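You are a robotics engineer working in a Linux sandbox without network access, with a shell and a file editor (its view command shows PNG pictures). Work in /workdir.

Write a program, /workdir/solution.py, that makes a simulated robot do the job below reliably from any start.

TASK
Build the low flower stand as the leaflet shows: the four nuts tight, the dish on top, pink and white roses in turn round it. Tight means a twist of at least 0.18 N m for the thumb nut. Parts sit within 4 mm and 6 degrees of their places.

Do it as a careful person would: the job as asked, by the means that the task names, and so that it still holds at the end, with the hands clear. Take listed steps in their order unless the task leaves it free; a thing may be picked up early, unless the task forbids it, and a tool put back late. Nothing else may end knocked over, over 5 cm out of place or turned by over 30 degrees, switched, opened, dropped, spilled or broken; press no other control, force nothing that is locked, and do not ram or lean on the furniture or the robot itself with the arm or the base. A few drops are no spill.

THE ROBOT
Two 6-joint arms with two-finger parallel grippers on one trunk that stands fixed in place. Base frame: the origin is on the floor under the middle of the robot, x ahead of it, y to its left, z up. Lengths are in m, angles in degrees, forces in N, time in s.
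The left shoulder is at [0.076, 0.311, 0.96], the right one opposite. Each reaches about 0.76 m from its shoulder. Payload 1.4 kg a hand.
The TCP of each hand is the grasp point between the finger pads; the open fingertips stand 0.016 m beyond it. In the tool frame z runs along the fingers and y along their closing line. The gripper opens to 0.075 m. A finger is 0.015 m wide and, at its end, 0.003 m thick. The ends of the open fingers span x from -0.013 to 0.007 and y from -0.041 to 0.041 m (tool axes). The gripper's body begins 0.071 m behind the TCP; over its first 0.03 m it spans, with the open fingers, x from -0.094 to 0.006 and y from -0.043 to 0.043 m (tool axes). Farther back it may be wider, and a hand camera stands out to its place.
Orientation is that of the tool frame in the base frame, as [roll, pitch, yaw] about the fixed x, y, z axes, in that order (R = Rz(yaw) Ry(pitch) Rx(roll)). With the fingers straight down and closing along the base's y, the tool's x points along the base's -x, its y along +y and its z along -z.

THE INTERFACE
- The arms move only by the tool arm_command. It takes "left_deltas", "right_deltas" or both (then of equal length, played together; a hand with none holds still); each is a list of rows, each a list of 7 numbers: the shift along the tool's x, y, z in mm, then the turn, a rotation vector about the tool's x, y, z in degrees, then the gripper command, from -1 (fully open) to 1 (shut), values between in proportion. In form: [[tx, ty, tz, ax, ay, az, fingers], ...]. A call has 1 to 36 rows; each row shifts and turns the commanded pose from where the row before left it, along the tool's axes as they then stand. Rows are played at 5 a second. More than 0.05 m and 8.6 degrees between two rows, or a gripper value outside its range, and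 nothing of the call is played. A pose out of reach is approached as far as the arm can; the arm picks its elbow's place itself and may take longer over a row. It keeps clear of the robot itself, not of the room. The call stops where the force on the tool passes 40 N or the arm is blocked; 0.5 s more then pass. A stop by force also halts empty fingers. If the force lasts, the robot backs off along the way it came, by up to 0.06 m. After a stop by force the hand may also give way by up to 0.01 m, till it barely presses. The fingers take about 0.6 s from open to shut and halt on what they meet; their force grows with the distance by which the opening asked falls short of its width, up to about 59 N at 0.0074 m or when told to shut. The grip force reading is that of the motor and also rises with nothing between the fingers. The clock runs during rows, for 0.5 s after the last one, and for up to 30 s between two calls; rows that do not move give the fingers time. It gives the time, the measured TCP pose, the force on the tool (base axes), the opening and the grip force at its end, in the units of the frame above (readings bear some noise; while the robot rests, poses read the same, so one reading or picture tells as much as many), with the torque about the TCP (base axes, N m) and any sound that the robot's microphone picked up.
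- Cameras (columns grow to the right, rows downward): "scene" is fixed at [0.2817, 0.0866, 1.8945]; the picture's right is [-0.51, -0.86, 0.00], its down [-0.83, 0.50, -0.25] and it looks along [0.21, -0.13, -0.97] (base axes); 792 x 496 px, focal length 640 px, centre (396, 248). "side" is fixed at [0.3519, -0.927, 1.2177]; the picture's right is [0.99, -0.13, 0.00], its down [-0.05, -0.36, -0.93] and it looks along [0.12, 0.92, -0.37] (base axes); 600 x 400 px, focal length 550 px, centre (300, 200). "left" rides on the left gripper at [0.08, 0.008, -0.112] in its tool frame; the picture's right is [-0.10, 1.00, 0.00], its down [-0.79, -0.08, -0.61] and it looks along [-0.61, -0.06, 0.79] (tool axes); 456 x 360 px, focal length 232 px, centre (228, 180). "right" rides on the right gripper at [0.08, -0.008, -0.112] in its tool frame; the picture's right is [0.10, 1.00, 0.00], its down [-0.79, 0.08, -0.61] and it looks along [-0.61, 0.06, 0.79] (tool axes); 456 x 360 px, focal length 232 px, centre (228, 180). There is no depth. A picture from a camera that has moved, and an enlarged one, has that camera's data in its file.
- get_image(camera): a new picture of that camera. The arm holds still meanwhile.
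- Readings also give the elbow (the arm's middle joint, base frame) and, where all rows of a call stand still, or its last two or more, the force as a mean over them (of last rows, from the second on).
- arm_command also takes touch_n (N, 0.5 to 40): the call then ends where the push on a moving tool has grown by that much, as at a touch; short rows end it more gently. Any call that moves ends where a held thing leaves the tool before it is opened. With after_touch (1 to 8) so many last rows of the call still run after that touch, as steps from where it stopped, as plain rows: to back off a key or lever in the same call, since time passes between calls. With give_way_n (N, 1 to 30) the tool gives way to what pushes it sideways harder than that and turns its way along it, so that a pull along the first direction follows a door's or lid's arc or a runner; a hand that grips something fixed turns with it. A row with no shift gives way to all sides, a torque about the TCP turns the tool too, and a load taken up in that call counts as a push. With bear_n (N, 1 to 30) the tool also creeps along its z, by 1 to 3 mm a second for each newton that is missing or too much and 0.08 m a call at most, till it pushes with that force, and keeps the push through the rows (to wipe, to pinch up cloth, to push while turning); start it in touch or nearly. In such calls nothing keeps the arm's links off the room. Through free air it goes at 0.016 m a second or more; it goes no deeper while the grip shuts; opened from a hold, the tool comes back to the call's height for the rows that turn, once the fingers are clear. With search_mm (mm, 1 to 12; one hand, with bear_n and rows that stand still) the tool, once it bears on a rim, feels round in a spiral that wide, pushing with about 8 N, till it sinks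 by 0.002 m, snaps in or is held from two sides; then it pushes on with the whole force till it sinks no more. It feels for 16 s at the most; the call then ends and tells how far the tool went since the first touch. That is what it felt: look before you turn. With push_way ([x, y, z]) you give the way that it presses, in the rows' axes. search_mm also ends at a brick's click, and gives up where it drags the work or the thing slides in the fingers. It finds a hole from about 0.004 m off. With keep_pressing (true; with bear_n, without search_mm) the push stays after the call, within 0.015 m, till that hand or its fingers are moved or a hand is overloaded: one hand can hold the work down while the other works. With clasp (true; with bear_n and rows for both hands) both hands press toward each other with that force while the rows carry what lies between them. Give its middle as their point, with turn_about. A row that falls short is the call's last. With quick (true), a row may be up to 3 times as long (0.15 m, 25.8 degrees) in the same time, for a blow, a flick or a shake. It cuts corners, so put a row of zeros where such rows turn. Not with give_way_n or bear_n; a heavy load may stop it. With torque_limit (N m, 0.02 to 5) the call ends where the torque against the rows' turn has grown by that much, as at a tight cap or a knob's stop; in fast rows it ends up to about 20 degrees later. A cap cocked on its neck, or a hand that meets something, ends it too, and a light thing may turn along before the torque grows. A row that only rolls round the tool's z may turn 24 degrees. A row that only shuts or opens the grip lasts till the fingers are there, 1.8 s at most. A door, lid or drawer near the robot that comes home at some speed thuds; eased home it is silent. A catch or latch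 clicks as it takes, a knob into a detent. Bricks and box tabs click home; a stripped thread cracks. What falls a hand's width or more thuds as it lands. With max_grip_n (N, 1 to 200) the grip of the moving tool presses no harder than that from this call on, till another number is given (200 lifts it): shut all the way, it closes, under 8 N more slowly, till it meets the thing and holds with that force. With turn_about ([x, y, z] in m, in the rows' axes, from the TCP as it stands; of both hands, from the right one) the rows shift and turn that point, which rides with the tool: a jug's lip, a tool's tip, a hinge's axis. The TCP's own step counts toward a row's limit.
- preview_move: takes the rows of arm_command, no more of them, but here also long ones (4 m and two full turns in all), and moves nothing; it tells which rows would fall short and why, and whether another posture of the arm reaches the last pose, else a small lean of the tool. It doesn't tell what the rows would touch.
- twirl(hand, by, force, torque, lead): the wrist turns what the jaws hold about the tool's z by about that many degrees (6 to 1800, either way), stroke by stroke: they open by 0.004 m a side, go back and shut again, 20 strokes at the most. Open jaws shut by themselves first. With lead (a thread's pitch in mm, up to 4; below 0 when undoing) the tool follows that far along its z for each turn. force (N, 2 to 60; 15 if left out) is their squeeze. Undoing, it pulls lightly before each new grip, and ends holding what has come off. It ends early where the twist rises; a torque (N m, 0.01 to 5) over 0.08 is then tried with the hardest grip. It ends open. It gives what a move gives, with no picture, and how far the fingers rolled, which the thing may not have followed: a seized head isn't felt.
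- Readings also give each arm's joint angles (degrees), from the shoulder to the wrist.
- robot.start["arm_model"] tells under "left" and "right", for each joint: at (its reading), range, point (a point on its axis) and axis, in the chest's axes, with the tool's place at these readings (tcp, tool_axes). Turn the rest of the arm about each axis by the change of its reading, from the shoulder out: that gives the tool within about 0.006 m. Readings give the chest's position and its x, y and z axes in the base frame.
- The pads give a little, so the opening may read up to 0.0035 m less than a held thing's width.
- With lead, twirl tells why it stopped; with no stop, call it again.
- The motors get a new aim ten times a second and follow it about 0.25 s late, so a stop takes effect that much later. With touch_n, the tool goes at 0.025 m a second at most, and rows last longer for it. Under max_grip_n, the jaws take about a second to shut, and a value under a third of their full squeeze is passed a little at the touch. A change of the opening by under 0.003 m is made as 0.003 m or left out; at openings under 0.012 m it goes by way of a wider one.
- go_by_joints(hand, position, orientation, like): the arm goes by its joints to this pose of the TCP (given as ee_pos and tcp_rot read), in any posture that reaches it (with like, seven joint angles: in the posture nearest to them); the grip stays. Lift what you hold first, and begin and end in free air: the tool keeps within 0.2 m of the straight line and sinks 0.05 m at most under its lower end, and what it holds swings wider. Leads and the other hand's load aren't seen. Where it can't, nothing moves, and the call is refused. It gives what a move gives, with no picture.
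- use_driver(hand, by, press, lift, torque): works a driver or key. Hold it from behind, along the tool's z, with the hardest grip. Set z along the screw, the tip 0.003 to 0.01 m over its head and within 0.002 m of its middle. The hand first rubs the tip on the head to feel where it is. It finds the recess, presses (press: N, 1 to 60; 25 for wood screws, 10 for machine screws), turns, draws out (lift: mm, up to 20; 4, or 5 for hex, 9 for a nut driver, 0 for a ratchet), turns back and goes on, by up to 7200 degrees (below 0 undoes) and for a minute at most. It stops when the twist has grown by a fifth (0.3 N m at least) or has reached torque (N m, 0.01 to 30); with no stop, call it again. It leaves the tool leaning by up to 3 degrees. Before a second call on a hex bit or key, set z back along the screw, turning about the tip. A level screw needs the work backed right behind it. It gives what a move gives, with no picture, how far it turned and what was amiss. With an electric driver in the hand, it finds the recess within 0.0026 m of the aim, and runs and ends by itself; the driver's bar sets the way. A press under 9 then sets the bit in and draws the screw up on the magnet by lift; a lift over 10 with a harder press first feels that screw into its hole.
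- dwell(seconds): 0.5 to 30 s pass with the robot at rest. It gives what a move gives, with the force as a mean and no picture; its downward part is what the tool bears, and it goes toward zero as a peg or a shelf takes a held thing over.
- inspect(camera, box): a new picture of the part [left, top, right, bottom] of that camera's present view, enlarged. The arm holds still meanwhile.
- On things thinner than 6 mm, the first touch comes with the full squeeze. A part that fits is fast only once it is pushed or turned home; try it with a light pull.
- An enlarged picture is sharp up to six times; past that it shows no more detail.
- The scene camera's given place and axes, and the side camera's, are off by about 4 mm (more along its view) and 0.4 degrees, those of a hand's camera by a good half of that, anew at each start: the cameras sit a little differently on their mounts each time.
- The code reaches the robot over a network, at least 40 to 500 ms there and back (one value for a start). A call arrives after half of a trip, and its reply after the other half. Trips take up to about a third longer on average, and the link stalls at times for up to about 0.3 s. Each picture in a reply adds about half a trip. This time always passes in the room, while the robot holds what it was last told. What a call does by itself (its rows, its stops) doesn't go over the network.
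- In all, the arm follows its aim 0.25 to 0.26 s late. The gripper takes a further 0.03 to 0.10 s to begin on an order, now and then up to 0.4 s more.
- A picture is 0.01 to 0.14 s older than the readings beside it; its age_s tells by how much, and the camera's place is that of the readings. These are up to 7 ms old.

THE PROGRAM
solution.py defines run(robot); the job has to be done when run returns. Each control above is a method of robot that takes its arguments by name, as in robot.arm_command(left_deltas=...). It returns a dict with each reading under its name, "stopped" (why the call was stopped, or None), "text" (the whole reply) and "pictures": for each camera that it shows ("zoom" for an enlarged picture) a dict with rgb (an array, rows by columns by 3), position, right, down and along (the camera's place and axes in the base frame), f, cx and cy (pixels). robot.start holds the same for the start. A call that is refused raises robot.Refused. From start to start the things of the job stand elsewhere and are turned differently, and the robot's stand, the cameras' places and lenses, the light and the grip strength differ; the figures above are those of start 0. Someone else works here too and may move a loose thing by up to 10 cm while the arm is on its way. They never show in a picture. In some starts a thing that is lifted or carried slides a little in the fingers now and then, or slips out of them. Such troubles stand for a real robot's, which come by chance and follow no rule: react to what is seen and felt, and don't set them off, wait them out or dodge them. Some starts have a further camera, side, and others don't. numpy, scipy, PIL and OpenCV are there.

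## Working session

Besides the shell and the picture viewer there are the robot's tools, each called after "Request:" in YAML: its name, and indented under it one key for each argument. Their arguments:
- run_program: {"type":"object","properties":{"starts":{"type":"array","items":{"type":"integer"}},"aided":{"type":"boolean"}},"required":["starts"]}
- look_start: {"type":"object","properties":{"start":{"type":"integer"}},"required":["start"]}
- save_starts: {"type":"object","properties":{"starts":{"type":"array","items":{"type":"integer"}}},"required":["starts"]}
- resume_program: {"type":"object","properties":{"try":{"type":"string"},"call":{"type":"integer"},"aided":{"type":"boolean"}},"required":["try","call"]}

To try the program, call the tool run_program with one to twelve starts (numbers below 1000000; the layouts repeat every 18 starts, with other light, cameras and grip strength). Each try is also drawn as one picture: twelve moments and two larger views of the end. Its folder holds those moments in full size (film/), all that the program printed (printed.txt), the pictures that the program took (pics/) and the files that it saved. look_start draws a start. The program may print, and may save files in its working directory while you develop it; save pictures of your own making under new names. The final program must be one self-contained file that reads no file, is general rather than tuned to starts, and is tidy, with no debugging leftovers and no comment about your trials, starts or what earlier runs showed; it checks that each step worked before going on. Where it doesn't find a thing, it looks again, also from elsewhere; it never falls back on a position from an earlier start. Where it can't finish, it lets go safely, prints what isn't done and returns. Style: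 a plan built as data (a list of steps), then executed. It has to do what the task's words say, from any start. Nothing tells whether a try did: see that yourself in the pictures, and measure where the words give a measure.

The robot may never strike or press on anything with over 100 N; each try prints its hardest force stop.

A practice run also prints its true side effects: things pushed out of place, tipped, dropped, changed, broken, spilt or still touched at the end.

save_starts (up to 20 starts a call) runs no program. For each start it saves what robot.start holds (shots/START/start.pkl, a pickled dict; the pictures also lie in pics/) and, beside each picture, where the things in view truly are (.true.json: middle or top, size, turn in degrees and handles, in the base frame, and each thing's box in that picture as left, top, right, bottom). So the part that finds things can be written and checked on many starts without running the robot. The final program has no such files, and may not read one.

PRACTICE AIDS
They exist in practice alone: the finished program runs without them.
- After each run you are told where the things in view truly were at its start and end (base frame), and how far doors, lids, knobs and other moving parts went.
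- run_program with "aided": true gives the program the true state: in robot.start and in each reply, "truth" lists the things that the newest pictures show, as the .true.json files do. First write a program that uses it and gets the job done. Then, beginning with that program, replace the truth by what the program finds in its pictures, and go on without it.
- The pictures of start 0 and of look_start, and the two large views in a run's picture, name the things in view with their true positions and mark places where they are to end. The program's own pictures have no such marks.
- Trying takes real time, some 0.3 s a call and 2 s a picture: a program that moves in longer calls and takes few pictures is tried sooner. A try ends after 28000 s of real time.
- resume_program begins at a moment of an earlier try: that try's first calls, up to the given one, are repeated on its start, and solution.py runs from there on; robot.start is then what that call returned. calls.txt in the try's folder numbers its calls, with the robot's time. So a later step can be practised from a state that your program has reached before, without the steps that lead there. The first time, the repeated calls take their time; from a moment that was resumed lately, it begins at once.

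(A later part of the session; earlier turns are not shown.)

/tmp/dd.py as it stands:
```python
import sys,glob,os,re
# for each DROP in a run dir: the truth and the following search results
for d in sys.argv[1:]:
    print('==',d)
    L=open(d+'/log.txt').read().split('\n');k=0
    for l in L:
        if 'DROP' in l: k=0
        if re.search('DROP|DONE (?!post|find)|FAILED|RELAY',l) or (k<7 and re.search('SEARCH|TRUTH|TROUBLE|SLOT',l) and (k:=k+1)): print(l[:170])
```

Request:
run_program:
  starts: [53,54,55,56,57,58,59,60,61,62]
  aided: true

```text
start 53: the program ran to its end; ended at 1755 s after 889 calls; force stops 0; side effects: none; picture: runs/043_start53/film.png
truly, at the start (base frame, m): gilt post middle [0.564, 0.162, 0.84], turned -96.0 degrees; gilt post middle [0.51, 0.168, 0.84], turned -96.0 degrees; gilt post middle [0.457, 0.173, 0.84], turned -96.0 degrees; gilt post middle [0.403, 0.178, 0.84], turned -96.0 degrees; gilt top plate middle [0.677, 0.325, 0.751], turned -101.0 degrees; flower dish middle [0.637, -0.209, 0.792], turned -84.0 degrees; pink silk rose middle [0.493, -0.164, 0.776], turned -94.0 degrees; white silk rose middle [0.433, -0.159, 0.776], turned -94.0 degrees; pink silk rose middle [0.489, -0.224, 0.776], turned -94.0 degrees; white silk rose middle [0.429, -0.219, 0.776], turned -94.0 degrees; pink silk rose middle [0.485, -0.283, 0.776], turned -94.0 degrees; white silk rose middle [0.425, -0.279, 0.776], turned -94.0 degrees; pink silk rose middle [0.48, -0.343, 0.776], turned -94.0 degrees; white silk rose middle [0.42, -0.339, 0.776], turned -94.0 degrees; thumb nut middle [0.371, 0.292, 0.751], turned -88.0 degrees; thumb nut middle [0.447, 0.354, 0.751], turned -76.0 degrees
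truly, at the end (base frame, m): gilt post middle [0.474, 0.066, 0.836], turned -92.0 degrees; gilt post middle [0.474, -0.066, 0.836], turned -92.0 degrees; gilt post middle [0.606, 0.066, 0.836], turned -92.0 degrees; gilt post middle [0.606, -0.066, 0.836], turned -92.0 degrees; gilt top plate middle [0.54, 0.0, 0.925], turned -90.0 degrees; flower dish middle [0.539, 0.001, 0.969], turned -90.0 degrees; pink silk rose middle [0.594, 0.022, 0.979], turned -147.0 degrees; white silk rose middle [0.433, -0.159, 0.776], turned -94.0 degrees; pink silk rose middle [0.489, -0.224, 0.776], turned -94.0 degrees; white silk rose middle [0.429, -0.219, 0.776], turned -94.0 degrees; pink silk rose middle [0.782, -0.104, 0.753], turned -4.0 degrees; white silk rose middle [0.425, -0.279, 0.776], turned -94.0 degrees; pink silk rose middle [0.518, 0.055, 0.979], turned -83.0 degrees; white silk rose middle [0.42, -0.339, 0.776], turned -94.0 degrees; thumb nut middle [0.606, -0.066, 0.934], turned 176.0 degrees; thumb nut middle [0.606, 0.066, 0.934], turned -175.0 degrees
Trouble: the plate has slipped out of the fingers
Trouble: the plate has slipped out of the fingers
Trouble: the nut has slipped out of the fingers
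Trouble: the nut is not where it was
Trouble: the nut has slipped out of the fingers
Trouble: the nut has slipped out of the fingers
Trouble: the nut has slipped out of the fingers
Trouble: the dish has slipped out of the fingers
Trouble: the rose has slipped out of the fingers
Trouble: the rose has slipped out of the fingers
Trouble: the rose has slipped out of the fingers
Trouble: the rose is not between the fingers
Trouble: the rose is not between the fingers
Trouble: no arm can bring a rose to its place
Trouble: no arm can bring a rose to its place
Trouble: no arm can bring a rose to its place
Trouble: no arm can bring a rose to its place
Trouble: no arm can bring a rose to its place
FAILED the pink rose in hole 5

start 54: the program ran to its end; ended at 2391 s after 1313 calls; force stops 0; side effects: none; picture: runs/043_start54/film.png
truly, at the start (base frame, m): gilt post middle [0.706, 0.147, 0.84], turned -105.0 degrees; gilt post middle [0.654, 0.161, 0.84], turned -105.0 degrees; gilt post middle [0.601, 0.175, 0.84], turned -105.0 degrees; gilt post middle [0.549, 0.188, 0.84], turned -105.0 degrees; gilt top plate middle [0.651, 0.359, 0.751], turned -97.0 degrees; flower dish middle [0.657, -0.215, 0.792], turned -105.0 degrees; pink silk rose middle [0.425, -0.165, 0.776], turned -79.0 degrees; white silk rose middle [0.367, -0.176, 0.776], turned -79.0 degrees; pink silk rose middle [0.437, -0.223, 0.776], turned -79.0 degrees; white silk rose middle [0.378, -0.235, 0.776], turned -79.0 degrees; pink silk rose middle [0.449, -0.282, 0.776], turned -79.0 degrees; white silk rose middle [0.39, -0.294, 0.776], turned -79.0 degrees; pink silk rose middle [0.461, -0.341, 0.776], turned -79.0 degrees; white silk rose middle [0.402, -0.353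, 0.776], turned -79.0 degrees; thumb nut middle [0.398, 0.273, 0.751], turned -77.0 degrees; thumb nut middle [0.508, 0.386, 0.751], turned -116.0 degrees
truly, at the end (base frame, m): gilt post middle [0.474, -0.066, 0.836], turned -90.0 degrees; gilt post middle [0.474, 0.066, 0.836], turned -90.0 degrees; gilt post middle [0.606, -0.066, 0.836], turned -90.0 degrees; gilt post middle [0.606, 0.066, 0.836], turned -90.0 degrees; gilt top plate middle [0.539, 0.0, 0.925], turned -180.0 degrees; flower dish middle [0.539, 0.0, 0.969], turned 69.0 degrees; pink silk rose middle [0.378, 0.111, 0.754], turned 79.0 degrees; white silk rose middle [0.366, -0.176, 0.776], turned -79.0 degrees; pink silk rose middle [0.437, -0.223, 0.776], turned -79.0 degrees; white silk rose middle [0.378, -0.235, 0.776], turned -79.0 degrees; pink silk rose middle [0.449, -0.282, 0.776], turned -79.0 degrees; white silk rose middle [0.39, -0.294, 0.776], turned -79.0 degrees; pink silk rose middle [0.461, -0.341, 0.776], turned -79.0 degrees; white silk rose middle [0.402, -0.353, 0.776], turned -79.0 degrees; thumb nut middle [0.606, 0.066, 0.934], turned -172.0 degrees; thumb nut middle [0.474, -0.066, 0.934], turned 158.0 degrees
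Trouble: the plate is not where it was
Trouble: the nut has slipped out of the fingers
Trouble: the nut has slipped out of the fingers
Trouble: the nut has slipped out of the fingers
Trouble: the nut has slipped out of the fingers
Trouble: the dish has slipped out of the fingers
Trouble: the rose has slipped out of the fingers
Trouble: the rose does not go onto its place
Trouble: the rose does not go onto its place
Trouble: the rose does not go onto its place
Trouble: the rose does not go onto its place
Trouble: the rose does not go onto its place
Trouble: the rose does not go onto its place
Trouble: the rose does not go onto its place
FAILED the pink rose in hole 1

start 55: the program ran to its end; ended at 1537 s after 626 calls; force stops 0; side effects: none; picture: runs/043_start55/film.png
truly, at the start (base frame, m): gilt post middle [0.608, 0.16, 0.84], turned -85.0 degrees; gilt post middle [0.555, 0.155, 0.84], turned -85.0 degrees; gilt post middle [0.501, 0.151, 0.84], turned -85.0 degrees; gilt post middle [0.447, 0.146, 0.84], turned -85.0 degrees; gilt top plate middle [0.664, 0.331, 0.751], turned -104.0 degrees; flower dish middle [0.637, -0.203, 0.792], turned -97.0 degrees; pink silk rose middle [0.489, -0.199, 0.776], turned -105.0 degrees; white silk rose middle [0.431, -0.183, 0.776], turned -105.0 degrees; pink silk rose middle [0.473, -0.257, 0.776], turned -105.0 degrees; white silk rose middle [0.415, -0.241, 0.776], turned -105.0 degrees; pink silk rose middle [0.457, -0.314, 0.776], turned -105.0 degrees; white silk rose middle [0.399, -0.298, 0.776], turned -105.0 degrees; pink silk rose middle [0.441, -0.372, 0.776], turned -105.0 degrees; white silk rose middle [0.383, -0.356, 0.776], turned -105.0 degrees; thumb nut middle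 [0.376, 0.232, 0.751], turned -104.0 degrees; thumb nut middle [0.398, 0.376, 0.751], turned -85.0 degrees
truly, at the end (base frame, m): gilt post middle [0.474, -0.066, 0.836], turned -92.0 degrees; gilt post middle [0.474, 0.066, 0.836], turned -92.0 degrees; gilt post middle [0.606, -0.066, 0.836], turned -92.0 degrees; gilt post middle [0.606, 0.066, 0.836], turned -92.0 degrees; gilt top plate middle [0.54, 0.001, 0.925], turned -180.0 degrees; flower dish middle [0.782, -0.187, 0.787], turned -80.0 degrees; pink silk rose middle [0.489, -0.199, 0.776], turned -105.0 degrees; white silk rose middle [0.431, -0.183, 0.776], turned -105.0 degrees; pink silk rose middle [0.473, -0.257, 0.776], turned -105.0 degrees; white silk rose middle [0.415, -0.241, 0.776], turned -105.0 degrees; pink silk rose middle [0.457, -0.314, 0.776], turned -105.0 degrees; white silk rose middle [0.399, -0.298, 0.776], turned -105.0 degrees; pink silk rose middle [0.441, -0.372, 0.776], turned -105.0 degrees; white silk rose middle [0.383, -0.356, 0.776], turned -105.0 degrees; thumb nut middle [0.606, 0.066, 0.934], turned 144.0 degrees; thumb nut middle [0.474, 0.066, 0.934], turned 69.0 degrees
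Trouble: the nut has slipped out of the fingers
Trouble: the nut has slipped out of the fingers
Trouble: the nut has slipped out of the fingers
Trouble: the nut has slipped out of the fingers
Trouble: the nut has slipped out of the fingers
Trouble: the dish has slipped out of the fingers
Trouble: no arm can bring a dish to its place
Trouble: no arm can bring a dish to its place
Trouble: no arm can bring a dish to its place
Trouble: no arm can bring a dish to its place
Trouble: no arm can bring a dish to its place
Trouble: no arm can bring a dish to its place
Trouble: no arm can bring a dish to its place
FAILED the dish

start 56: the program ran to its end; ended at 2329 s after 1276 calls; force stops 0; side effects: none; picture: runs/043_start56/film.png
truly, at the start (base frame, m): gilt post middle [0.644, 0.158, 0.84], turned -98.0 degrees; gilt post middle [0.591, 0.165, 0.84], turned -98.0 degrees; gilt post middle [0.537, 0.173, 0.84], turned -98.0 degrees; gilt post middle [0.484, 0.18, 0.84], turned -98.0 degrees; gilt top plate middle [0.719, 0.33, 0.751], turned -77.0 degrees; flower dish middle [0.646, -0.225, 0.792], turned -105.0 degrees; pink silk rose middle [0.48, -0.153, 0.776], turned -91.0 degrees; white silk rose middle [0.42, -0.153, 0.776], turned -91.0 degrees; pink silk rose middle [0.479, -0.213, 0.776], turned -91.0 degrees; white silk rose middle [0.419, -0.213, 0.776], turned -91.0 degrees; pink silk rose middle [0.478, -0.273, 0.776], turned -91.0 degrees; white silk rose middle [0.418, -0.273, 0.776], turned -91.0 degrees; pink silk rose middle [0.478, -0.333, 0.776], turned -91.0 degrees; white silk rose middle [0.418, -0.333, 0.776], turned -91.0 degrees; thumb nut middle [0.367, 0.275, 0.751], turned -90.0 degrees; thumb nut middle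 [0.436, 0.386, 0.751], turned -100.0 degrees
truly, at the end (base frame, m): gilt post middle [0.474, -0.066, 0.836], turned -93.0 degrees; gilt post middle [0.474, 0.066, 0.836], turned -92.0 degrees; gilt post middle [0.606, -0.066, 0.836], turned -92.0 degrees; gilt post middle [0.606, 0.066, 0.836], turned -90.0 degrees; gilt top plate middle [0.539, 0.0, 0.925], turned -90.0 degrees; flower dish middle [0.539, 0.001, 0.969], turned -135.0 degrees; pink silk rose middle [0.372, 0.119, 0.767], turned 57.0 degrees; white silk rose middle [0.419, -0.152, 0.776], turned -90.0 degrees; pink silk rose middle [0.479, -0.213, 0.776], turned -90.0 degrees; white silk rose middle [0.419, -0.212, 0.776], turned -90.0 degrees; pink silk rose middle [0.478, -0.273, 0.776], turned -90.0 degrees; white silk rose middle [0.418, -0.272, 0.776], turned -90.0 degrees; pink silk rose middle [0.478, -0.333, 0.776], turned -90.0 degrees; white silk rose middle [0.418, -0.332, 0.776], turned -90.0 degrees; thumb nut middle [0.38, 0.084, 0.751], turned -143.0 degrees; thumb nut middle [0.606, -0.066, 0.934], turned -62.0 degrees
Trouble: the nut has slipped out of the fingers
Trouble: the nut does not come to rest over its place
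Trouble: the nut lies badly in the fingers
Trouble: the nut is not seen in the fingers
Trouble: a nut is nowhere to be seen
Trouble: a nut is nowhere to be seen
Trouble: a nut is nowhere to be seen
Trouble: a nut is nowhere to be seen
FAILED nut 0
Trouble: the nut has slipped out of the fingers
Trouble: the nut has slipped out of the fingers
Trouble: the nut has slipped out of the fingers
Trouble: the dish has slipped out of the fingers
Trouble: the rose has slipped out of the fingers
Trouble: math domain error
Trouble: math domain error
Trouble: math domain error
Trouble: math domain error
Trouble: math domain error
Trouble: math domain error
Trouble: math domain error
FAILED the pink rose in hole 1
Trouble: math domain error
Trouble: math domain error
Trouble: math domain error

start 57: the program ran to its end; ended at 2982 s after 1440 calls; force stops 0; side effects: none; picture: runs/043_start57/film.png
truly, at the start (base frame, m): gilt post middle [0.71, 0.162, 0.84], turned -92.0 degrees; gilt post middle [0.656, 0.164, 0.84], turned -92.0 degrees; gilt post middle [0.602, 0.166, 0.84], turned -92.0 degrees; gilt post middle [0.548, 0.167, 0.84], turned -92.0 degrees; gilt top plate middle [0.642, 0.316, 0.751], turned -74.0 degrees; flower dish middle [0.631, -0.189, 0.792], turned -90.0 degrees; pink silk rose middle [0.508, -0.219, 0.776], turned -107.0 degrees; white silk rose middle [0.451, -0.201, 0.776], turned -107.0 degrees; pink silk rose middle [0.49, -0.276, 0.776], turned -107.0 degrees; white silk rose middle [0.433, -0.258, 0.776], turned -107.0 degrees; pink silk rose middle [0.472, -0.333, 0.776], turned -107.0 degrees; white silk rose middle [0.415, -0.315, 0.776], turned -107.0 degrees; pink silk rose middle [0.454, -0.39, 0.776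], turned -107.0 degrees; white silk rose middle [0.397, -0.372, 0.776], turned -107.0 degrees; thumb nut middle [0.405, 0.194, 0.751], turned -52.0 degrees; thumb nut middle [0.353, 0.275, 0.751], turned -93.0 degrees
truly, at the end (base frame, m): gilt post middle [0.474, -0.066, 0.836], turned -90.0 degrees; gilt post middle [0.474, 0.066, 0.836], turned -90.0 degrees; gilt post middle [0.606, -0.066, 0.836], turned -90.0 degrees; gilt post middle [0.606, 0.066, 0.836], turned -90.0 degrees; gilt top plate middle [0.54, 0.0, 0.925], turned -89.0 degrees; flower dish middle [0.543, -0.011, 0.975], turned -51.0 degrees; pink silk rose middle [0.364, -0.105, 0.758], turned -17.0 degrees; white silk rose middle [0.45, -0.2, 0.776], turned -107.0 degrees; pink silk rose middle [0.49, -0.275, 0.776], turned -107.0 degrees; white silk rose middle [0.432, -0.257, 0.776], turned -107.0 degrees; pink silk rose middle [0.472, -0.332, 0.776], turned -107.0 degrees; white silk rose middle [0.415, -0.315, 0.776], turned -107.0 degrees; pink silk rose middle [0.454, -0.39, 0.776], turned -107.0 degrees; white silk rose middle [0.397, -0.372, 0.776], turned -107.0 degrees; thumb nut middle [0.606, 0.067, 0.934], turned -122.0 degrees; thumb nut middle [0.474, -0.066, 0.934], turned 155.0 degrees
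Trouble: the nut has slipped out of the fingers
Trouble: the nut has slipped out of the fingers
Trouble: the nut lies badly in the fingers
Trouble: the nut is not seen in the fingers
Trouble: the nut has slipped out of the fingers
Trouble: the nut has slipped out of the fingers
Trouble: the nut has slipped out of the fingers
Trouble: the dish has slipped out of the fingers
Trouble: the rose has slipped out of the fingers
Trouble: the rose does not go onto its place
Trouble: the rose does not go onto its place
Trouble: the rose does not go onto its place
Trouble: the rose does not go onto its place
Trouble: the rose does not go onto its place
Trouble: the rose is not seen in the fingers
Trouble: the stand is not where it was
FAILED the pink rose in hole 1

start 58: the program ran to its end; ended at 2473 s after 1092 calls; force stops 4, the hardest at 40 N; side effects: none; picture: runs/043_start58/film.png
truly, at the start (base frame, m): gilt post middle [0.639, 0.169, 0.84], turned -80.0 degrees; gilt post middle [0.586, 0.16, 0.84], turned -80.0 degrees; gilt post middle [0.533, 0.15, 0.84], turned -80.0 degrees; gilt post middle [0.48, 0.141, 0.84], turned -80.0 degrees; gilt top plate middle [0.669, 0.364, 0.751], turned -94.0 degrees; flower dish middle [0.642, -0.183, 0.792], turned -94.0 degrees; pink silk rose middle [0.491, -0.137, 0.776], turned -99.0 degrees; white silk rose middle [0.432, -0.127, 0.776], turned -99.0 degrees; pink silk rose middle [0.481, -0.196, 0.776], turned -99.0 degrees; white silk rose middle [0.422, -0.186, 0.776], turned -99.0 degrees; pink silk rose middle [0.471, -0.255, 0.776], turned -99.0 degrees; white silk rose middle [0.412, -0.245, 0.776], turned -99.0 degrees; pink silk rose middle [0.462, -0.314, 0.776], turned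 -99.0 degrees; white silk rose middle [0.402, -0.305, 0.776], turned -99.0 degrees; thumb nut middle [0.447, 0.241, 0.751], turned -101.0 degrees; thumb nut middle [0.402, 0.308, 0.751], turned -81.0 degrees
truly, at the end (base frame, m): gilt post middle [0.474, 0.066, 0.836], turned -92.0 degrees; gilt post middle [0.474, -0.066, 0.836], turned -92.0 degrees; gilt post middle [0.606, 0.066, 0.836], turned -92.0 degrees; gilt post middle [0.606, -0.066, 0.836], turned -91.0 degrees; gilt top plate middle [0.539, 0.0, 0.925], turned -90.0 degrees; flower dish middle [0.539, 0.0, 0.969], turned -90.0 degrees; pink silk rose middle [0.49, -0.136, 0.776], turned -99.0 degrees; white silk rose middle [0.432, -0.127, 0.776], turned -99.0 degrees; pink silk rose middle [0.593, 0.023, 0.979], turned -157.0 degrees; white silk rose middle [0.422, -0.186, 0.776], turned -99.0 degrees; pink silk rose middle [0.495, 0.621, 0.767], turned -53.0 degrees; white silk rose middle [0.412, -0.245, 0.776], turned -99.0 degrees; pink silk rose middle [0.517, 0.054, 0.979], turned -179.0 degrees; white silk rose middle [0.402, -0.305, 0.776], turned -98.0 degrees; thumb nut middle [0.606, -0.066, 0.934], turned -132.0 degrees; thumb nut middle [0.474, -0.066, 0.934], turned -175.0 degrees
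Trouble: the nut has slipped out of the fingers
Trouble: the nut has slipped out of the fingers
Trouble: the nut has slipped out of the fingers
Trouble: the nut has slipped out of the fingers
Trouble: the dish has slipped out of the fingers
Trouble: the rose has slipped out of the fingers
Trouble: the rose has slipped out of the fingers
Trouble: the rose is not seen in the fingers
Trouble: the rose is not seen in the fingers
Trouble: no arm can bring a rose to its place
Trouble: no arm can bring a rose to its place
Trouble: no arm can bring a rose to its place
Trouble: the rose has slipped out of the fingers
Trouble: the rose is not where it was
Trouble: the rose is not where it was
Trouble: the rose is not where it was
Trouble: the rose is not where it was
Trouble: the rose is not where it was
Trouble: the rose is not where it was
Trouble: the rose is not between the fingers
FAILED the pink rose in hole 5

start 59: the program ran to its end; ended at 3103 s after 1588 calls; force stops 0; side effects: none; picture: runs/043_start59/film.png
truly, at the start (base frame, m): gilt post middle [0.689, 0.189, 0.84], turned -90.0 degrees; gilt post middle [0.635, 0.188, 0.84], turned -90.0 degrees; gilt post middle [0.581, 0.188, 0.84], turned -90.0 degrees; gilt post middle [0.527, 0.187, 0.84], turned -90.0 degrees; gilt top plate middle [0.694, 0.347, 0.751], turned -77.0 degrees; flower dish middle [0.711, -0.245, 0.792], turned -102.0 degrees; pink silk rose middle [0.518, -0.159, 0.776], turned -108.0 degrees; white silk rose middle [0.461, -0.141, 0.776], turned -108.0 degrees; pink silk rose middle [0.5, -0.216, 0.776], turned -108.0 degrees; white silk rose middle [0.443, -0.198, 0.776], turned -108.0 degrees; pink silk rose middle [0.482, -0.273, 0.776], turned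 -108.0 degrees; white silk rose middle [0.425, -0.255, 0.776], turned -108.0 degrees; pink silk rose middle [0.464, -0.33, 0.776], turned -108.0 degrees; white silk rose middle [0.406, -0.312, 0.776], turned -108.0 degrees; thumb nut middle [0.404, 0.195, 0.751], turned -113.0 degrees; thumb nut middle [0.478, 0.38, 0.751], turned -85.0 degrees
truly, at the end (base frame, m): gilt post middle [0.524, 0.066, 0.836], turned -90.0 degrees; gilt post middle [0.523, -0.066, 0.836], turned -90.0 degrees; gilt post middle [0.656, 0.065, 0.836], turned -90.0 degrees; gilt post middle [0.479, -0.483, 0.746], turned -24.0 degrees; gilt top plate middle [0.59, -0.001, 0.925], turned -90.0 degrees; flower dish middle [0.711, -0.245, 0.792], turned -102.0 degrees; pink silk rose middle [0.518, -0.159, 0.776], turned -108.0 degrees; white silk rose middle [0.461, -0.141, 0.776], turned -108.0 degrees; pink silk rose middle [0.5, -0.216, 0.776], turned -108.0 degrees; white silk rose middle [0.443, -0.198, 0.776], turned -108.0 degrees; pink silk rose middle [0.482, -0.273, 0.776], turned -108.0 degrees; white silk rose middle [0.425, -0.255, 0.776], turned -108.0 degrees; pink silk rose middle [0.464, -0.33, 0.776], turned -108.0 degrees; white silk rose middle [0.406, -0.312, 0.776], turned -108.0 degrees; thumb nut middle [0.404, 0.195, 0.751], turned -113.0 degrees; thumb nut middle [0.478, 0.38, 0.751], turned -85.0 degrees
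Trouble: the post does not come to rest over its place
Trouble: the post does not come to rest over its place
Trouble: the post does not come to rest over its place
Trouble: the post has slipped out of the fingers
Trouble: no arm can bring a post to its place
Trouble: no arm can bring a post to its place
Trouble: no arm can bring a post to its place
Trouble: no arm can bring a post to its place
FAILED post 1
Trouble: the nut has slipped out of the fingers
Trouble: the nut does not go onto its place
Trouble: the nut does not go onto its place
Trouble: the nut does not go onto its place
Trouble: the nut does not go onto its place
Trouble: the nut does not go onto its place
Trouble: the nut does not go onto its place
Trouble: the nut does not go onto its place
FAILED nut 0

start 60: the program ran to its end; ended at 2080 s after 1063 calls; force stops 0; side effects: none; picture: runs/043_start60/film.png
truly, at the start (base frame, m): gilt post middle [0.545, 0.179, 0.84], turned -82.0 degrees; gilt post middle [0.491, 0.172, 0.84], turned -82.0 degrees; gilt post middle [0.438, 0.164, 0.84], turned -82.0 degrees; gilt post middle [0.384, 0.157, 0.84], turned -82.0 degrees; gilt top plate middle [0.709, 0.259, 0.751], turned -86.0 degrees; flower dish middle [0.662, -0.231, 0.792], turned -94.0 degrees; pink silk rose middle [0.443, -0.151, 0.776], turned -74.0 degrees; white silk rose middle [0.385, -0.168, 0.776], turned -74.0 degrees; pink silk rose middle [0.459, -0.209, 0.776], turned -74.0 degrees; white silk rose middle [0.401, -0.225, 0.776], turned -74.0 degrees; pink silk rose middle [0.475, -0.267, 0.776], turned -74.0 degrees; white silk rose middle [0.418, -0.283, 0.776], turned -74.0 degrees; pink silk rose middle [0.492, -0.324, 0.776], turned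 -74.0 degrees; white silk rose middle [0.434, -0.341, 0.776], turned -74.0 degrees; thumb nut middle [0.426, 0.308, 0.751], turned -68.0 degrees; thumb nut middle [0.532, 0.375, 0.751], turned -59.0 degrees
truly, at the end (base frame, m): gilt post middle [0.474, -0.066, 0.836], turned -90.0 degrees; gilt post middle [0.474, 0.066, 0.836], turned -90.0 degrees; gilt post middle [0.606, -0.066, 0.836], turned -91.0 degrees; gilt post middle [0.606, 0.066, 0.836], turned 0.0 degrees; gilt top plate middle [0.541, -0.001, 0.925], turned -90.0 degrees; flower dish middle [0.54, 0.0, 0.969], turned -46.0 degrees; pink silk rose middle [0.607, -0.103, 0.754], turned -66.0 degrees; white silk rose middle [0.385, -0.168, 0.776], turned -74.0 degrees; pink silk rose middle [0.485, -0.021, 0.979], turned 16.0 degrees; white silk rose middle [0.401, -0.225, 0.776], turned -74.0 degrees; pink silk rose middle [0.475, -0.267, 0.776], turned -74.0 degrees; white silk rose middle [0.418, -0.283, 0.776], turned -74.0 degrees; pink silk rose middle [0.52, 0.054, 0.979], turned 6.0 degrees; white silk rose middle [0.434, -0.341, 0.776], turned -74.0 degrees; thumb nut middle [0.474, 0.066, 0.934], turned -170.0 degrees; thumb nut middle [0.474, -0.066, 0.934], turned 175.0 degrees
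Trouble: the plate has slipped out of the fingers
Trouble: the nut has slipped out of the fingers
Trouble: the nut has slipped out of the fingers
Trouble: the nut has slipped out of the fingers
Trouble: the nut has slipped out of the fingers
Trouble: the nut has slipped out of the fingers
Trouble: the dish has slipped out of the fingers
Trouble: the rose has slipped out of the fingers
Trouble: the rose is not where it was
Trouble: the rose is not where it was
Trouble: the rose is not where it was
Trouble: the rose is not where it was
Trouble: the rose is not where it was
Trouble: the rose is not where it was
Trouble: the rose is not where it was
FAILED the pink rose in hole 1
Trouble: the rose has slipped out of the fingers
Trouble: the rose does not go onto its place
Trouble: the rose has slipped out of the fingers

start 61: the program ran to its end; ended at 3929 s after 2242 calls; force stops 0; side effects: none; picture: runs/043_start61/film.png
truly, at the start (base frame, m): gilt post middle [0.68, 0.14, 0.84], turned -101.0 degrees; gilt post middle [0.627, 0.15, 0.84], turned -101.0 degrees; gilt post middle [0.574, 0.16, 0.84], turned -101.0 degrees; gilt post middle [0.521, 0.17, 0.84], turned -101.0 degrees; gilt top plate middle [0.642, 0.337, 0.751], turned -102.0 degrees; flower dish middle [0.647, -0.213, 0.792], turned -88.0 degrees; pink silk rose middle [0.513, -0.196, 0.776], turned -101.0 degrees; white silk rose middle [0.454, -0.185, 0.776], turned -101.0 degrees; pink silk rose middle [0.501, -0.255, 0.776], turned -101.0 degrees; white silk rose middle [0.442, -0.244, 0.776], turned -101.0 degrees; pink silk rose middle [0.489, -0.314, 0.776], turned -101.0 degrees; white silk rose middle [0.43, -0.302, 0.776], turned -101.0 degrees; pink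 silk rose middle [0.477, -0.373, 0.776], turned -101.0 degrees; white silk rose middle [0.419, -0.361, 0.776], turned -101.0 degrees; thumb nut middle [0.396, 0.231, 0.751], turned -111.0 degrees; thumb nut middle [0.417, 0.356, 0.751], turned -59.0 degrees
truly, at the end (base frame, m): gilt post middle [0.474, -0.066, 0.836], turned -90.0 degrees; gilt post middle [0.474, 0.066, 0.836], turned -90.0 degrees; gilt post middle [0.606, -0.066, 0.836], turned -90.0 degrees; gilt post middle [0.606, 0.066, 0.836], turned -90.0 degrees; gilt top plate middle [0.539, 0.0, 0.925], turned 180.0 degrees; flower dish middle [0.647, -0.213, 0.792], turned -88.0 degrees; pink silk rose middle [0.513, -0.196, 0.776], turned -101.0 degrees; white silk rose middle [0.454, -0.185, 0.776], turned -101.0 degrees; pink silk rose middle [0.501, -0.255, 0.776], turned -101.0 degrees; white silk rose middle [0.442, -0.244, 0.776], turned -101.0 degrees; pink silk rose middle [0.489, -0.314, 0.776], turned -101.0 degrees; white silk rose middle [0.43, -0.302, 0.776], turned -101.0 degrees; pink silk rose middle [0.477, -0.373, 0.776], turned -101.0 degrees; white silk rose middle [0.419, -0.361, 0.776], turned -101.0 degrees; thumb nut middle [0.37, 0.116, 0.751], turned 15.0 degrees; thumb nut middle [0.401, 0.04, 0.751], turned 36.0 degrees
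Trouble: the plate has slipped out of the fingers
Trouble: the nut has slipped out of the fingers
Trouble: a nut is nowhere to be seen
Trouble: a nut is nowhere to be seen
Trouble: a nut is nowhere to be seen
Trouble: a nut is nowhere to be seen
Trouble: a nut is nowhere to be seen
Trouble: a nut is nowhere to be seen
Trouble: a nut is nowhere to be seen
FAILED nut 0
Trouble: the nut has slipped out of the fingers
Trouble: the nut has slipped out of the fingers
Trouble: the nut does not go onto its place
Trouble: the nut does not come to rest over its place
Trouble: the nut does not come to rest over its place
Trouble: the nut does not come to rest over its place
Trouble: the nut is not seen in the fingers
Trouble: the nut does not come to rest over its place
Trouble: the nut does not go onto its place
FAILED nut 2

start 62: the program ran to its end; ended at 3343 s after 1462 calls; force stops 0; side effects: none; picture: runs/043_start62/film.png
truly, at the start (base frame, m): gilt post middle [0.62, 0.134, 0.84], turned -98.0 degrees; gilt post middle [0.567, 0.141, 0.84], turned -98.0 degrees; gilt post middle [0.513, 0.148, 0.84], turned -98.0 degrees; gilt post middle [0.46, 0.156, 0.84], turned -98.0 degrees; gilt top plate middle [0.649, 0.316, 0.751], turned -89.0 degrees; flower dish middle [0.635, -0.187, 0.792], turned -93.0 degrees; pink silk rose middle [0.508, -0.174, 0.776], turned -106.0 degrees; white silk rose middle [0.45, -0.157, 0.776], turned -106.0 degrees; pink silk rose middle [0.491, -0.232, 0.776], turned -106.0 degrees; white silk rose middle [0.434, -0.215, 0.776], turned -106.0 degrees; pink silk rose middle [0.474, -0.289, 0.776], turned -106.0 degrees; white silk rose middle [0.417, -0.273, 0.776], turned -106.0 degrees; pink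 silk rose middle [0.458, -0.347, 0.776], turned -106.0 degrees; white silk rose middle [0.4, -0.33, 0.776], turned -106.0 degrees; thumb nut middle [0.366, 0.313, 0.751], turned -83.0 degrees; thumb nut middle [0.446, 0.32, 0.751], turned -118.0 degrees
truly, at the end (base frame, m): gilt post middle [0.474, -0.066, 0.836], turned -92.0 degrees; gilt post middle [0.474, 0.066, 0.836], turned -90.0 degrees; gilt post middle [0.606, -0.066, 0.836], turned -91.0 degrees; gilt post middle [0.606, 0.066, 0.836], turned -91.0 degrees; gilt top plate middle [0.539, 0.0, 0.925], turned -90.0 degrees; flower dish middle [0.538, 0.001, 0.969], turned -90.0 degrees; pink silk rose middle [0.591, 0.023, 0.979], turned 100.0 degrees; white silk rose middle [0.442, -0.156, 0.776], turned -104.0 degrees; pink silk rose middle [0.486, -0.227, 0.776], turned -103.0 degrees; white silk rose middle [0.428, -0.214, 0.776], turned -104.0 degrees; pink silk rose middle [0.484, -0.022, 0.979], turned -90.0 degrees; white silk rose middle [0.414, -0.273, 0.776], turned -104.0 degrees; pink silk rose middle [0.433, -0.338, 0.796], turned -104.0 degrees; white silk rose middle [0.4, -0.331, 0.776], turned -104.0 degrees; thumb nut middle [0.606, 0.066, 0.934], turned 175.0 degrees; thumb nut middle [0.452, 0.242, 0.751], turned -130.0 degrees
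Trouble: the plate has slipped out of the fingers
Trouble: the nut has slipped out of the fingers
Trouble: the nut has slipped out of the fingers
Trouble: the nut has slipped out of the fingers
Trouble: the nut is not between the fingers
Trouble: the nut is not between the fingers
Trouble: the nut is not between the fingers
Trouble: the nut is not between the fingers
Trouble: the nut is not between the fingers
Trouble: the nut is not between the fingers
Trouble: the nut is not between the fingers
FAILED nut 2
Trouble: the nut has slipped out of the fingers
Trouble: the dish has slipped out of the fingers
Trouble: the rose has slipped out of the fingers
Trouble: no arm can bring a rose to its place
Trouble: no arm can bring a rose to its place
Trouble: the rose has slipped out of the fingers
Trouble: the rose lies badly in the fingers
Trouble: the rose has slipped out of the fingers
Trouble: a rose is nowhere to be seen
Trouble: a rose is nowhere to be seen
Trouble: a rose is nowhere to be seen
Trouble: a rose is nowhere to be seen
Trouble: a rose is nowhere to be seen
Trouble: a rose is nowhere to be seen
Trouble: a rose is nowhere to be seen
FAILED the pink rose in hole 3
Trouble: the rose has slipped out of the fingers
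```

```bash
cd /workdir; grep -v "\] lock\|\]   stand\|\] route" runs/043_start59/log.txt | sed -n '/CHECKPOINT post 1/,/FAILED post 1/p' | cut -c1-190 | head -130
```

```text
[28 60] CHECKPOINT post 1
[35 69] option post left -0.7 [0.53 0.18 0.75] 0 to [ 0.66 -0.07  0.74] (82, 30, 76)
[35 69] option post right 0.37 [0.53 0.18 0.75] 0 to [ 0.48 -0.5   0.74] (82, 30, 76)
[40 87] look [('post rack', [(48, 33)], array([-0.17, -0.31, -0.  ,  0.  ,  0.  ,  0.22])), ('post', [(97, 82)], array([-0.04,  1.83,  0.  , -0.02,  0.07, -0.27]))]
[42 90] look [('post rack', [(48, 25)], array([ 2.29,  0.1 , -0.  , -0.  , -0.  ,  0.27])), ('post', [(113, 109)], array([ 0.42,  1.26, -0.  ,  0.16,  0.32,  1.37]))]
[43 94]    settle [ 0.04 -0.11 -0.16  0.3  -0.08  0.15]
[43 94] settle miss [ 0.04 -0.11 -0.16  0.3  -0.08  0.15] [0. 0. 0. 0. 0. 0.]
[44 95] shut 0.0112 51.0 [ 1.03 -1.28 -0.36  0.24 -0.07  0.07]
[45 102] lifted 0.0112 51.3
[45 102] RELAY post [ 0.46 -0.59  0.75] 90
[49 115]   hold post [0.94] [0. 0. 0. 0. 0. 0.]
[49 115] look [('post', [(77, 76)], array([ 0.5 , -0.29,  4.32,  2.22, -0.61,  0.33]))]
[50 120] sunk [-0.03  0.33 11.71 -0.33  0.15  0.09]
[58 134]   closer nut 26 46 [ 2.42 -2.09 -0.    0.    0.    0.  ]
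[61 134]   peak (425, 58) 13.8
[62 134]   identify (425, 58) 0.0 [(0.65, 79), (0.47, 83), (0.24, 90), (0.17, 90), (0.15, 90)]
[62 134] SEARCH post scene [0.   0.65] (array([ 0.51, -0.41,  0.74]), 79)
[62 134] option post right 1.08 [ 0.51 -0.41  0.74] 79 to [ 0.66 -0.07  0.74] (82, 30, 61)
[66 148] look [('post', [(133, 115)], array([-0.85, -1.52, -1.44,  5.76, -2.48,  1.54]))]
[68 152] look [('post', [(123, 111)], array([-0.41, -2.23,  1.04,  2.2 , -0.89,  0.1 ]))]
[69 155]    settle [-1.33  1.35 -0.73  0.65  0.39 -0.22]
[70 158]    settle [-0.22  0.04 -0.62  0.02  0.39 -0.01]
[70 158] settle miss [-0.22  0.04 -0.62  0.02  0.39 -0.01] [ 0.02  0.12 -0.2   0.23 -0.11  0.04]
[71 159] shut 0.0112 51.0 [-0.61 -0.27 -1.5  -0.24  0.56  0.03]
[72 166] lifted 0.0112 50.8
[74 175] watch -0.59 2.15
[77 184] slide -11.5 -11.5 0.85
[79 187] slide -13.0 -13.0 0.79
[79 187] SLID -0.0115
[80 191] watch 1.81 2.03
[81 191] slide 0.0 0.0 0.46
[83 191]   hold post [0.89] [0. 0. 0. 0. 0. 0.]
[83 191] look [('post', [(75, 67), (90, 84)], array([-2.95, -0.05, -1.02, -0.05,  1.27,  2.28]))]
[84 198]    settle [ 2.02  1.55  4.99  0.6  -0.59  0.12]
[85 201]    settle [ 2.05  0.68  4.77  0.49 -0.53  0.05]
[87 205]    settle [ 2.1   1.99  5.2   0.35 -0.34  0.  ]
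[91 209]   hold post [0.92] [0. 0. 0. 0. 0. 0.]
[91 209] look [('post', [(59, 56), (88, 84)], array([ 0.24,  0.1 ,  0.01,  0.03, -0.02,  0.21]))]
[91 209] hover [ 2.97  1.7   4.46  0.41 -0.6  -0.36] [ 0.06 -0.14 -0.08 -0.14 -0.07  0.04]
[91 209]    settle [ 2.97  1.7   4.46  0.41 -0.6  -0.36]
[92 214]    settle [ 1.19  0.33  2.07 -0.01 -0.03 -0.02]
[94 214]   hold post [0.88] [0. 0. 0. 0. 0. 0.]
[94 214] look [('post', [(68, 58), (92, 87)], array([ 0.04, -0.01, -0.07,  0.03,  0.08, -0.15]))]
[94 214] hover [ 0.89  1.2   1.68 -0.02 -0.05  0.09] [ 0.05 -0.17 -0.32  0.1  -0.07  0.04]
[95 222] entered [-1.64  0.2  -7.39  0.31  0.57  0.29]
[96 227] sunk [-0.36 -1.04 10.38 -0.73  0.08 -0.08]
[99 229]   hold post [0.77] [0. 0. 0. 0. 0. 0.]
[99 229] look [('post', [(42, 25), (57, 56)], array([ 0.2 ,  0.04, -0.  ,  0.08,  0.09, -0.54]))]
[99 229] sits post [ 0.22 -0.01 13.01 -0.63  0.27 -0.59]
[101 234] slide 1.5 1.5 0.55
[103 234]   hold post [0.83] [0. 0. 0. 0. 0. 0.]
[103 234] look [('post', [(100, 77), (88, 83)], array([-0.28, -0.08,  0.59, -0.09, -0.09, -0.47]))]
[104 240]    settle [ 0.83 -4.03 -5.37 -0.28 -0.03 -0.13]
[105 243]    settle [-0.34 -1.48 -4.34  0.04 -0.02  0.01]
[106 246]    settle [-0.38 -1.34 -4.11  0.11  0.09 -0.1 ]
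[109 249]   hold post [0.86] [0. 0. 0. 0. 0. 0.]
[109 249] look [('post', [(98, 81), (88, 84)], array([-0.03, -0.03, -0.53,  0.02,  0.  ,  0.14]))]
[109 249] hover [ 0.11 -3.07 -4.53  0.3   0.2  -0.34] [-0.18  0.25  0.4  -0.91  0.18  0.21]
[109 249]    settle [ 0.11 -3.07 -4.53  0.3   0.2  -0.34]
[110 254]    settle [ 0.16 -3.16 -4.43  0.02  0.48 -0.19]
[112 258]    settle [ 0.63 -2.85 -4.29 -0.1   0.58 -0.05]
[116 262]   hold post [0.89] [0. 0. 0. 0. 0. 0.]
[116 262] look [('post', [(95, 83), (90, 86)], array([ 0.19, -0.  , -0.12,  0.  ,  0.1 , -0.14]))]
[116 262] hover [ 0.45 -0.46 -0.53 -0.09 -0.26 -0.09] [-0.01  0.12 -0.02 -0.2  -0.11 -0.05]
[117 270] entered [ -0.31  -1.36 -12.59   0.12  -0.03   0.03]
[118 275] sunk [-0.66 -0.32  9.36 -0.73 -0.17 -0.28]
[121 277]   hold post [0.9] [0. 0. 0. 0. 0. 0.]
[121 277] look [('post', [(42, 38), (59, 56)], array([ 0.04,  0.01,  0.  ,  0.04,  0.1 , -0.06]))]
[121 277] sits post [ 0.31  0.08 12.95 -0.53 -0.17 -0.29]
[123 282] slide 2.0 2.0 0.51
[125 282]   hold post [0.91] [0. 0. 0. 0. 0. 0.]
[125 282] look [('post', [(101, 94), (90, 82)], array([-0.19, -0.02,  0.17, -0.03,  0.03, -0.09]))]
[127 286] slide 1.5 1.5 0.56
[129 286]   hold post [0.91] [0. 0. 0. 0. 0. 0.]
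[129 286] look [('post', [(100, 90), (89, 87)], array([-0.23,  0.  ,  0.48, -0.01,  0.  , -0.05]))]
[130 292]    settle [-0.11  1.12  4.54  0.04 -0.25  0.47]
[131 295]    settle [ 0.29  0.41  4.35  0.2  -0.22  0.15]
[133 295]   hold post [0.95] [0. 0. 0. 0. 0. 0.]
[133 295] look [('post', [(80, 77), (83, 83)], array([ 0.25,  0.08, -0.47, -0.01, -0.06,  0.18]))]
[133 295] hover [ 0.43  0.58  5.16  0.31 -0.2  -0.11] [-0.03 -0.16  0.08 -0.15 -0.   -0.05]
[133 295]    settle [ 0.43  0.58  5.16  0.31 -0.2  -0.11]
[134 300]    settle [ 0.85  2.05  4.23  0.28 -0.42  0.18]
[135 303]    settle [ 1.54  0.35  2.23  0.14 -0.23 -0.17]
[138 306]   hold post [0.92] [0. 0. 0. 0. 0. 0.]
[138 306] look [('post', [(95, 91), (92, 86)], array([ 0.02,  0.02, -0.05, -0.  , -0.01, -0.06]))]
[138 306] hover [ 0.45  1.28  1.09  0.26 -0.23  0.12] [ 0.02 -0.37 -0.03 -0.35  0.02  0.06]
[139 314] entered [-0.4  -1.63 -7.3   0.69  0.47  0.26]
[140 319] sunk [-0.03 -0.89 10.27 -0.45 -0.12  0.4 ]
[143 321]   hold post [0.9] [0. 0. 0. 0. 0. 0.]
[143 321] look [('post', [(42, 40), (58, 56)], array([ 0.04,  0.04, -0.  ,  0.04,  0.14, -0.22]))]
[143 321] sits post [ 0.34  0.18 13.07 -0.26 -0.11 -0.12]
[145 326] slide 1.5 1.5 0.56
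[147 326]   hold post [0.89] [0. 0. 0. 0. 0. 0.]
[147 326] look [('post', [(102, 84), (88, 84)], array([-0.28,  0.  ,  0.21, -0.  ,  0.01,  0.01]))]
[148 332]    settle [-3.91 -1.93 -7.85 -0.56  0.79 -0.14]
[149 335]    settle [-4.45 -1.43 -8.03 -0.63  0.78  0.07]
[151 339]    settle [-4.48 -1.08 -7.96 -0.71  1.08  0.19]
[155 343]   hold post [0.89] [0. 0. 0. 0. 0. 0.]
[155 343] look [('post', [(101, 88), (87, 83)], array([ 0.12,  0.02, -0.23,  0.07,  0.04,  0.02]))]
[155 343] hover [-5.48 -0.81 -8.33 -0.82  1.39  0.23] [ 0.03  0.19  0.    0.53  0.1  -0.07]
[155 343]    settle [-5.48 -0.81 -8.33 -0.82  1.39  0.23]
[156 348]    settle [-4.3  -1.82 -7.79 -0.48  1.19  0.18]
[158 352]    settle [-4.6  -2.13 -8.22 -0.76  1.27  0.33]
[162 356]   hold post [0.9] [0. 0. 0. 0. 0. 0.]
[162 356] look [('post', [(101, 90), (87, 84)], array([ 0.01,  0.01, -0.  , -0.01,  0.09, -0.02]))]
[162 356] hover [-4.77 -1.4  -8.34 -0.75  1.52  0.25] [-0.02  0.18 -0.08  0.8   0.15  0.01]
[162 356]    settle [-4.77 -1.4  -8.34 -0.75  1.52  0.25]
[163 361]    settle [-4.41 -1.26 -8.04 -0.57  1.11  0.22]
[165 365]    settle [-4.77 -1.74 -8.31 -0.71  1.2   0.15]
[169 369]   hold post [0.89] [0. 0. 0. 0. 0. 0.]
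[169 369] look [('post', [(101, 88), (87, 83)], array([-0.02, -0.01, -0.01,  0.02, -0.02,  0.03]))]
[169 369] hover [-4.57 -2.2  -8.33 -0.8   1.25  0.19] [ 0.03  0.19  0.16  0.35  0.08 -0.09]
[169 369]    settle [-4.57 -2.2  -8.33 -0.8   1.25  0.19]
[170 374]    settle [-4.65 -1.61 -8.04 -0.5   1.15  0.04]
[172 378]    settle [-4.31 -1.8  -7.78 -0.64  1.13  0.37]
[176 382]   hold post [0.89] [0. 0. 0. 0. 0. 0.]
[176 382] look [('post', [(101, 87), (87, 84)], array([-0.06,  0.01,  0.02,  0.01, -0.02, -0.06]))]
[176 382] hover [-4.59 -2.76 -8.32 -0.83  1.39  0.24] [ 0.01  0.17  0.05  0.56  0.08 -0.05]
[176 382]    settle [-4.59 -2.76 -8.32 -0.83  1.39  0.24]
[177 387]    settle [-4.69 -1.84 -8.07 -0.53  1.38  0.09]
[179 391]    settle [-4.44 -1.5  -8.11 -0.81  1.46  0.55]
[183 396]   hold post [0.88] [0. 0. 0. 0. 0. 0.]
[183 396] look [('post', [(101, 87), (87, 82)], array([-0.03, -0.01,  0.03, -0.01, -0.  ,  0.02]))]
[183 396] hover [-4.2  -2.17 -8.32 -0.58  1.38  0.23] [0.   0.16 0.05 0.57 0.17 0.03]
[183 396] TROUBLE the post does not come to rest over its place 
[190 411]   closer rose rack 76 96 [ 0.27  0.86 -0.    0.   -0.    0.  ]
[192 411]   closer nut 21 46 [ 0.21 -0.6  -0.    0.    0.    0.  ]
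[195 411]   peak (356, 316) 43.5
[196 411]   identify (356, 316) 0.04 [(np.float32(0.24), 90), (np.float32(0.22), 90), (np.float32(0.19), 90)]
[196 411]   peak (349, 312) 29.5
```

```bash
cd /workdir; grep -A14 -m1 "math domain" runs/043_start56/log.txt | cut -c1-200; grep -B12 -m1 "math domain" runs/043_start56/log.txt | cut -c1-200; python /tmp/dd.py runs/043_start54 runs/043_start57 | grep -i "dish\|==" | cut -c1-200
```

```text
[1220 2258] TROUBLE math domain error Traceback (most recent call last):
  File "solution.py", line 2237, in do
    action(self, *details)
    ~~~~~~^^^^^^^^^^^^^^^^
  File "solution.py", line 2174, in plant_rose
    arm, goal = self.fetch(self.loose("rose", tint), self.rose_place(number))
                ~~~~~~~~~~^^^^^^^^^^^^^^^^^^^^^^^^^^^^^^^^^^^^^^^^^^^^^^^^^^^
  File "solution.py", line 1740, in fetch
    self.relay(parts, place)
    ~~~~~~~~~~^^^^^^^^^^^^^^
  File "solution.py", line 1771, in relay
    if handy(resting_pose(arm.held, goal)):
       ~~~~~^^^^^^^^^^^^^^^^^^^^^^^^^^^^^^
  File "solution.py", line 1755, in handy
    onward = place if lean_of(T) < (RESTS[name][0] + 60) * DEG else upright((*T[:2, 3], TABLE))
[1213 2244] lock right 267 229 [ 1.28 -1.08  1.25  0.07  0.04 -0.08]
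[1213 2244]   stand 190 186 [-0.73 -0.12 -0.1   0.07  0.01 -0.14]
[1213 2244] look [('rose', [(53, 45)], array([ 1.62,  0.63, -0.41,  0.28,  0.67,  0.02]))]
[1215 2246] lock right 261 230 [ 1.32  0.01  0.14 -0.04  0.1   0.04]
[1215 2246]   stand 166 160 [-0.48 -0.04  0.01  0.01  0.01 -0.09]
[1215 2246] look [('rose', [(53, 49)], array([ 0.76,  0.55, -1.97, -0.  , -1.82, -0.01]))]
[1216 2249]    settle [ 3.28  0.93  2.76  0.11 -0.67  0.02]
[1217 2252]    settle [ 1.73 -0.21  1.78  0.   -0.18  0.01]
[1218 2254]    settle [ 1.25  0.05  1.13  0.03 -0.27  0.2 ]
[1218 2254] settle miss [ 1.25  0.05  1.13  0.03 -0.27  0.2 ] [-0.03 -0.01 -0.28  0.06  0.01 -0.16]
[1219 2256] shut 0.0061 10.4 [ 0.97  0.93  0.55  0.03 -0.27  0.29]
[1220 2258] lifted 0.0061 10.8
[1220 2258] TROUBLE math domain error Traceback (most recent call last):
== runs/043_start54
[539 1094] DROP dish 13 19 [0.5386, -0.0398, 1.1008]
[541 1097] TROUBLE the dish has slipped out of the fingers 
[550 1108] SEARCH dish scene [0.   0.82] (array([ 0.5 , -0.19,  0.83]), 148)
[559 1133] RELAY dish [0.38 0.15 0.82] 86
[576 1171] SEARCH dish scene [0.   0.64 0.  ] (array([0.4 , 0.18, 0.76]), 40)
[608 1244] DONE the dish 192
== runs/043_start57
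[706 1534] DROP dish 5 11 [0.6174, -0.1967, 1.0477]
[708 1536] TROUBLE the dish has slipped out of the fingers 
[716 1548] SEARCH dish scene [0.   0.92] (array([ 0.62, -0.17,  0.74]), 0)
[776 1670] DONE the dish 169
```

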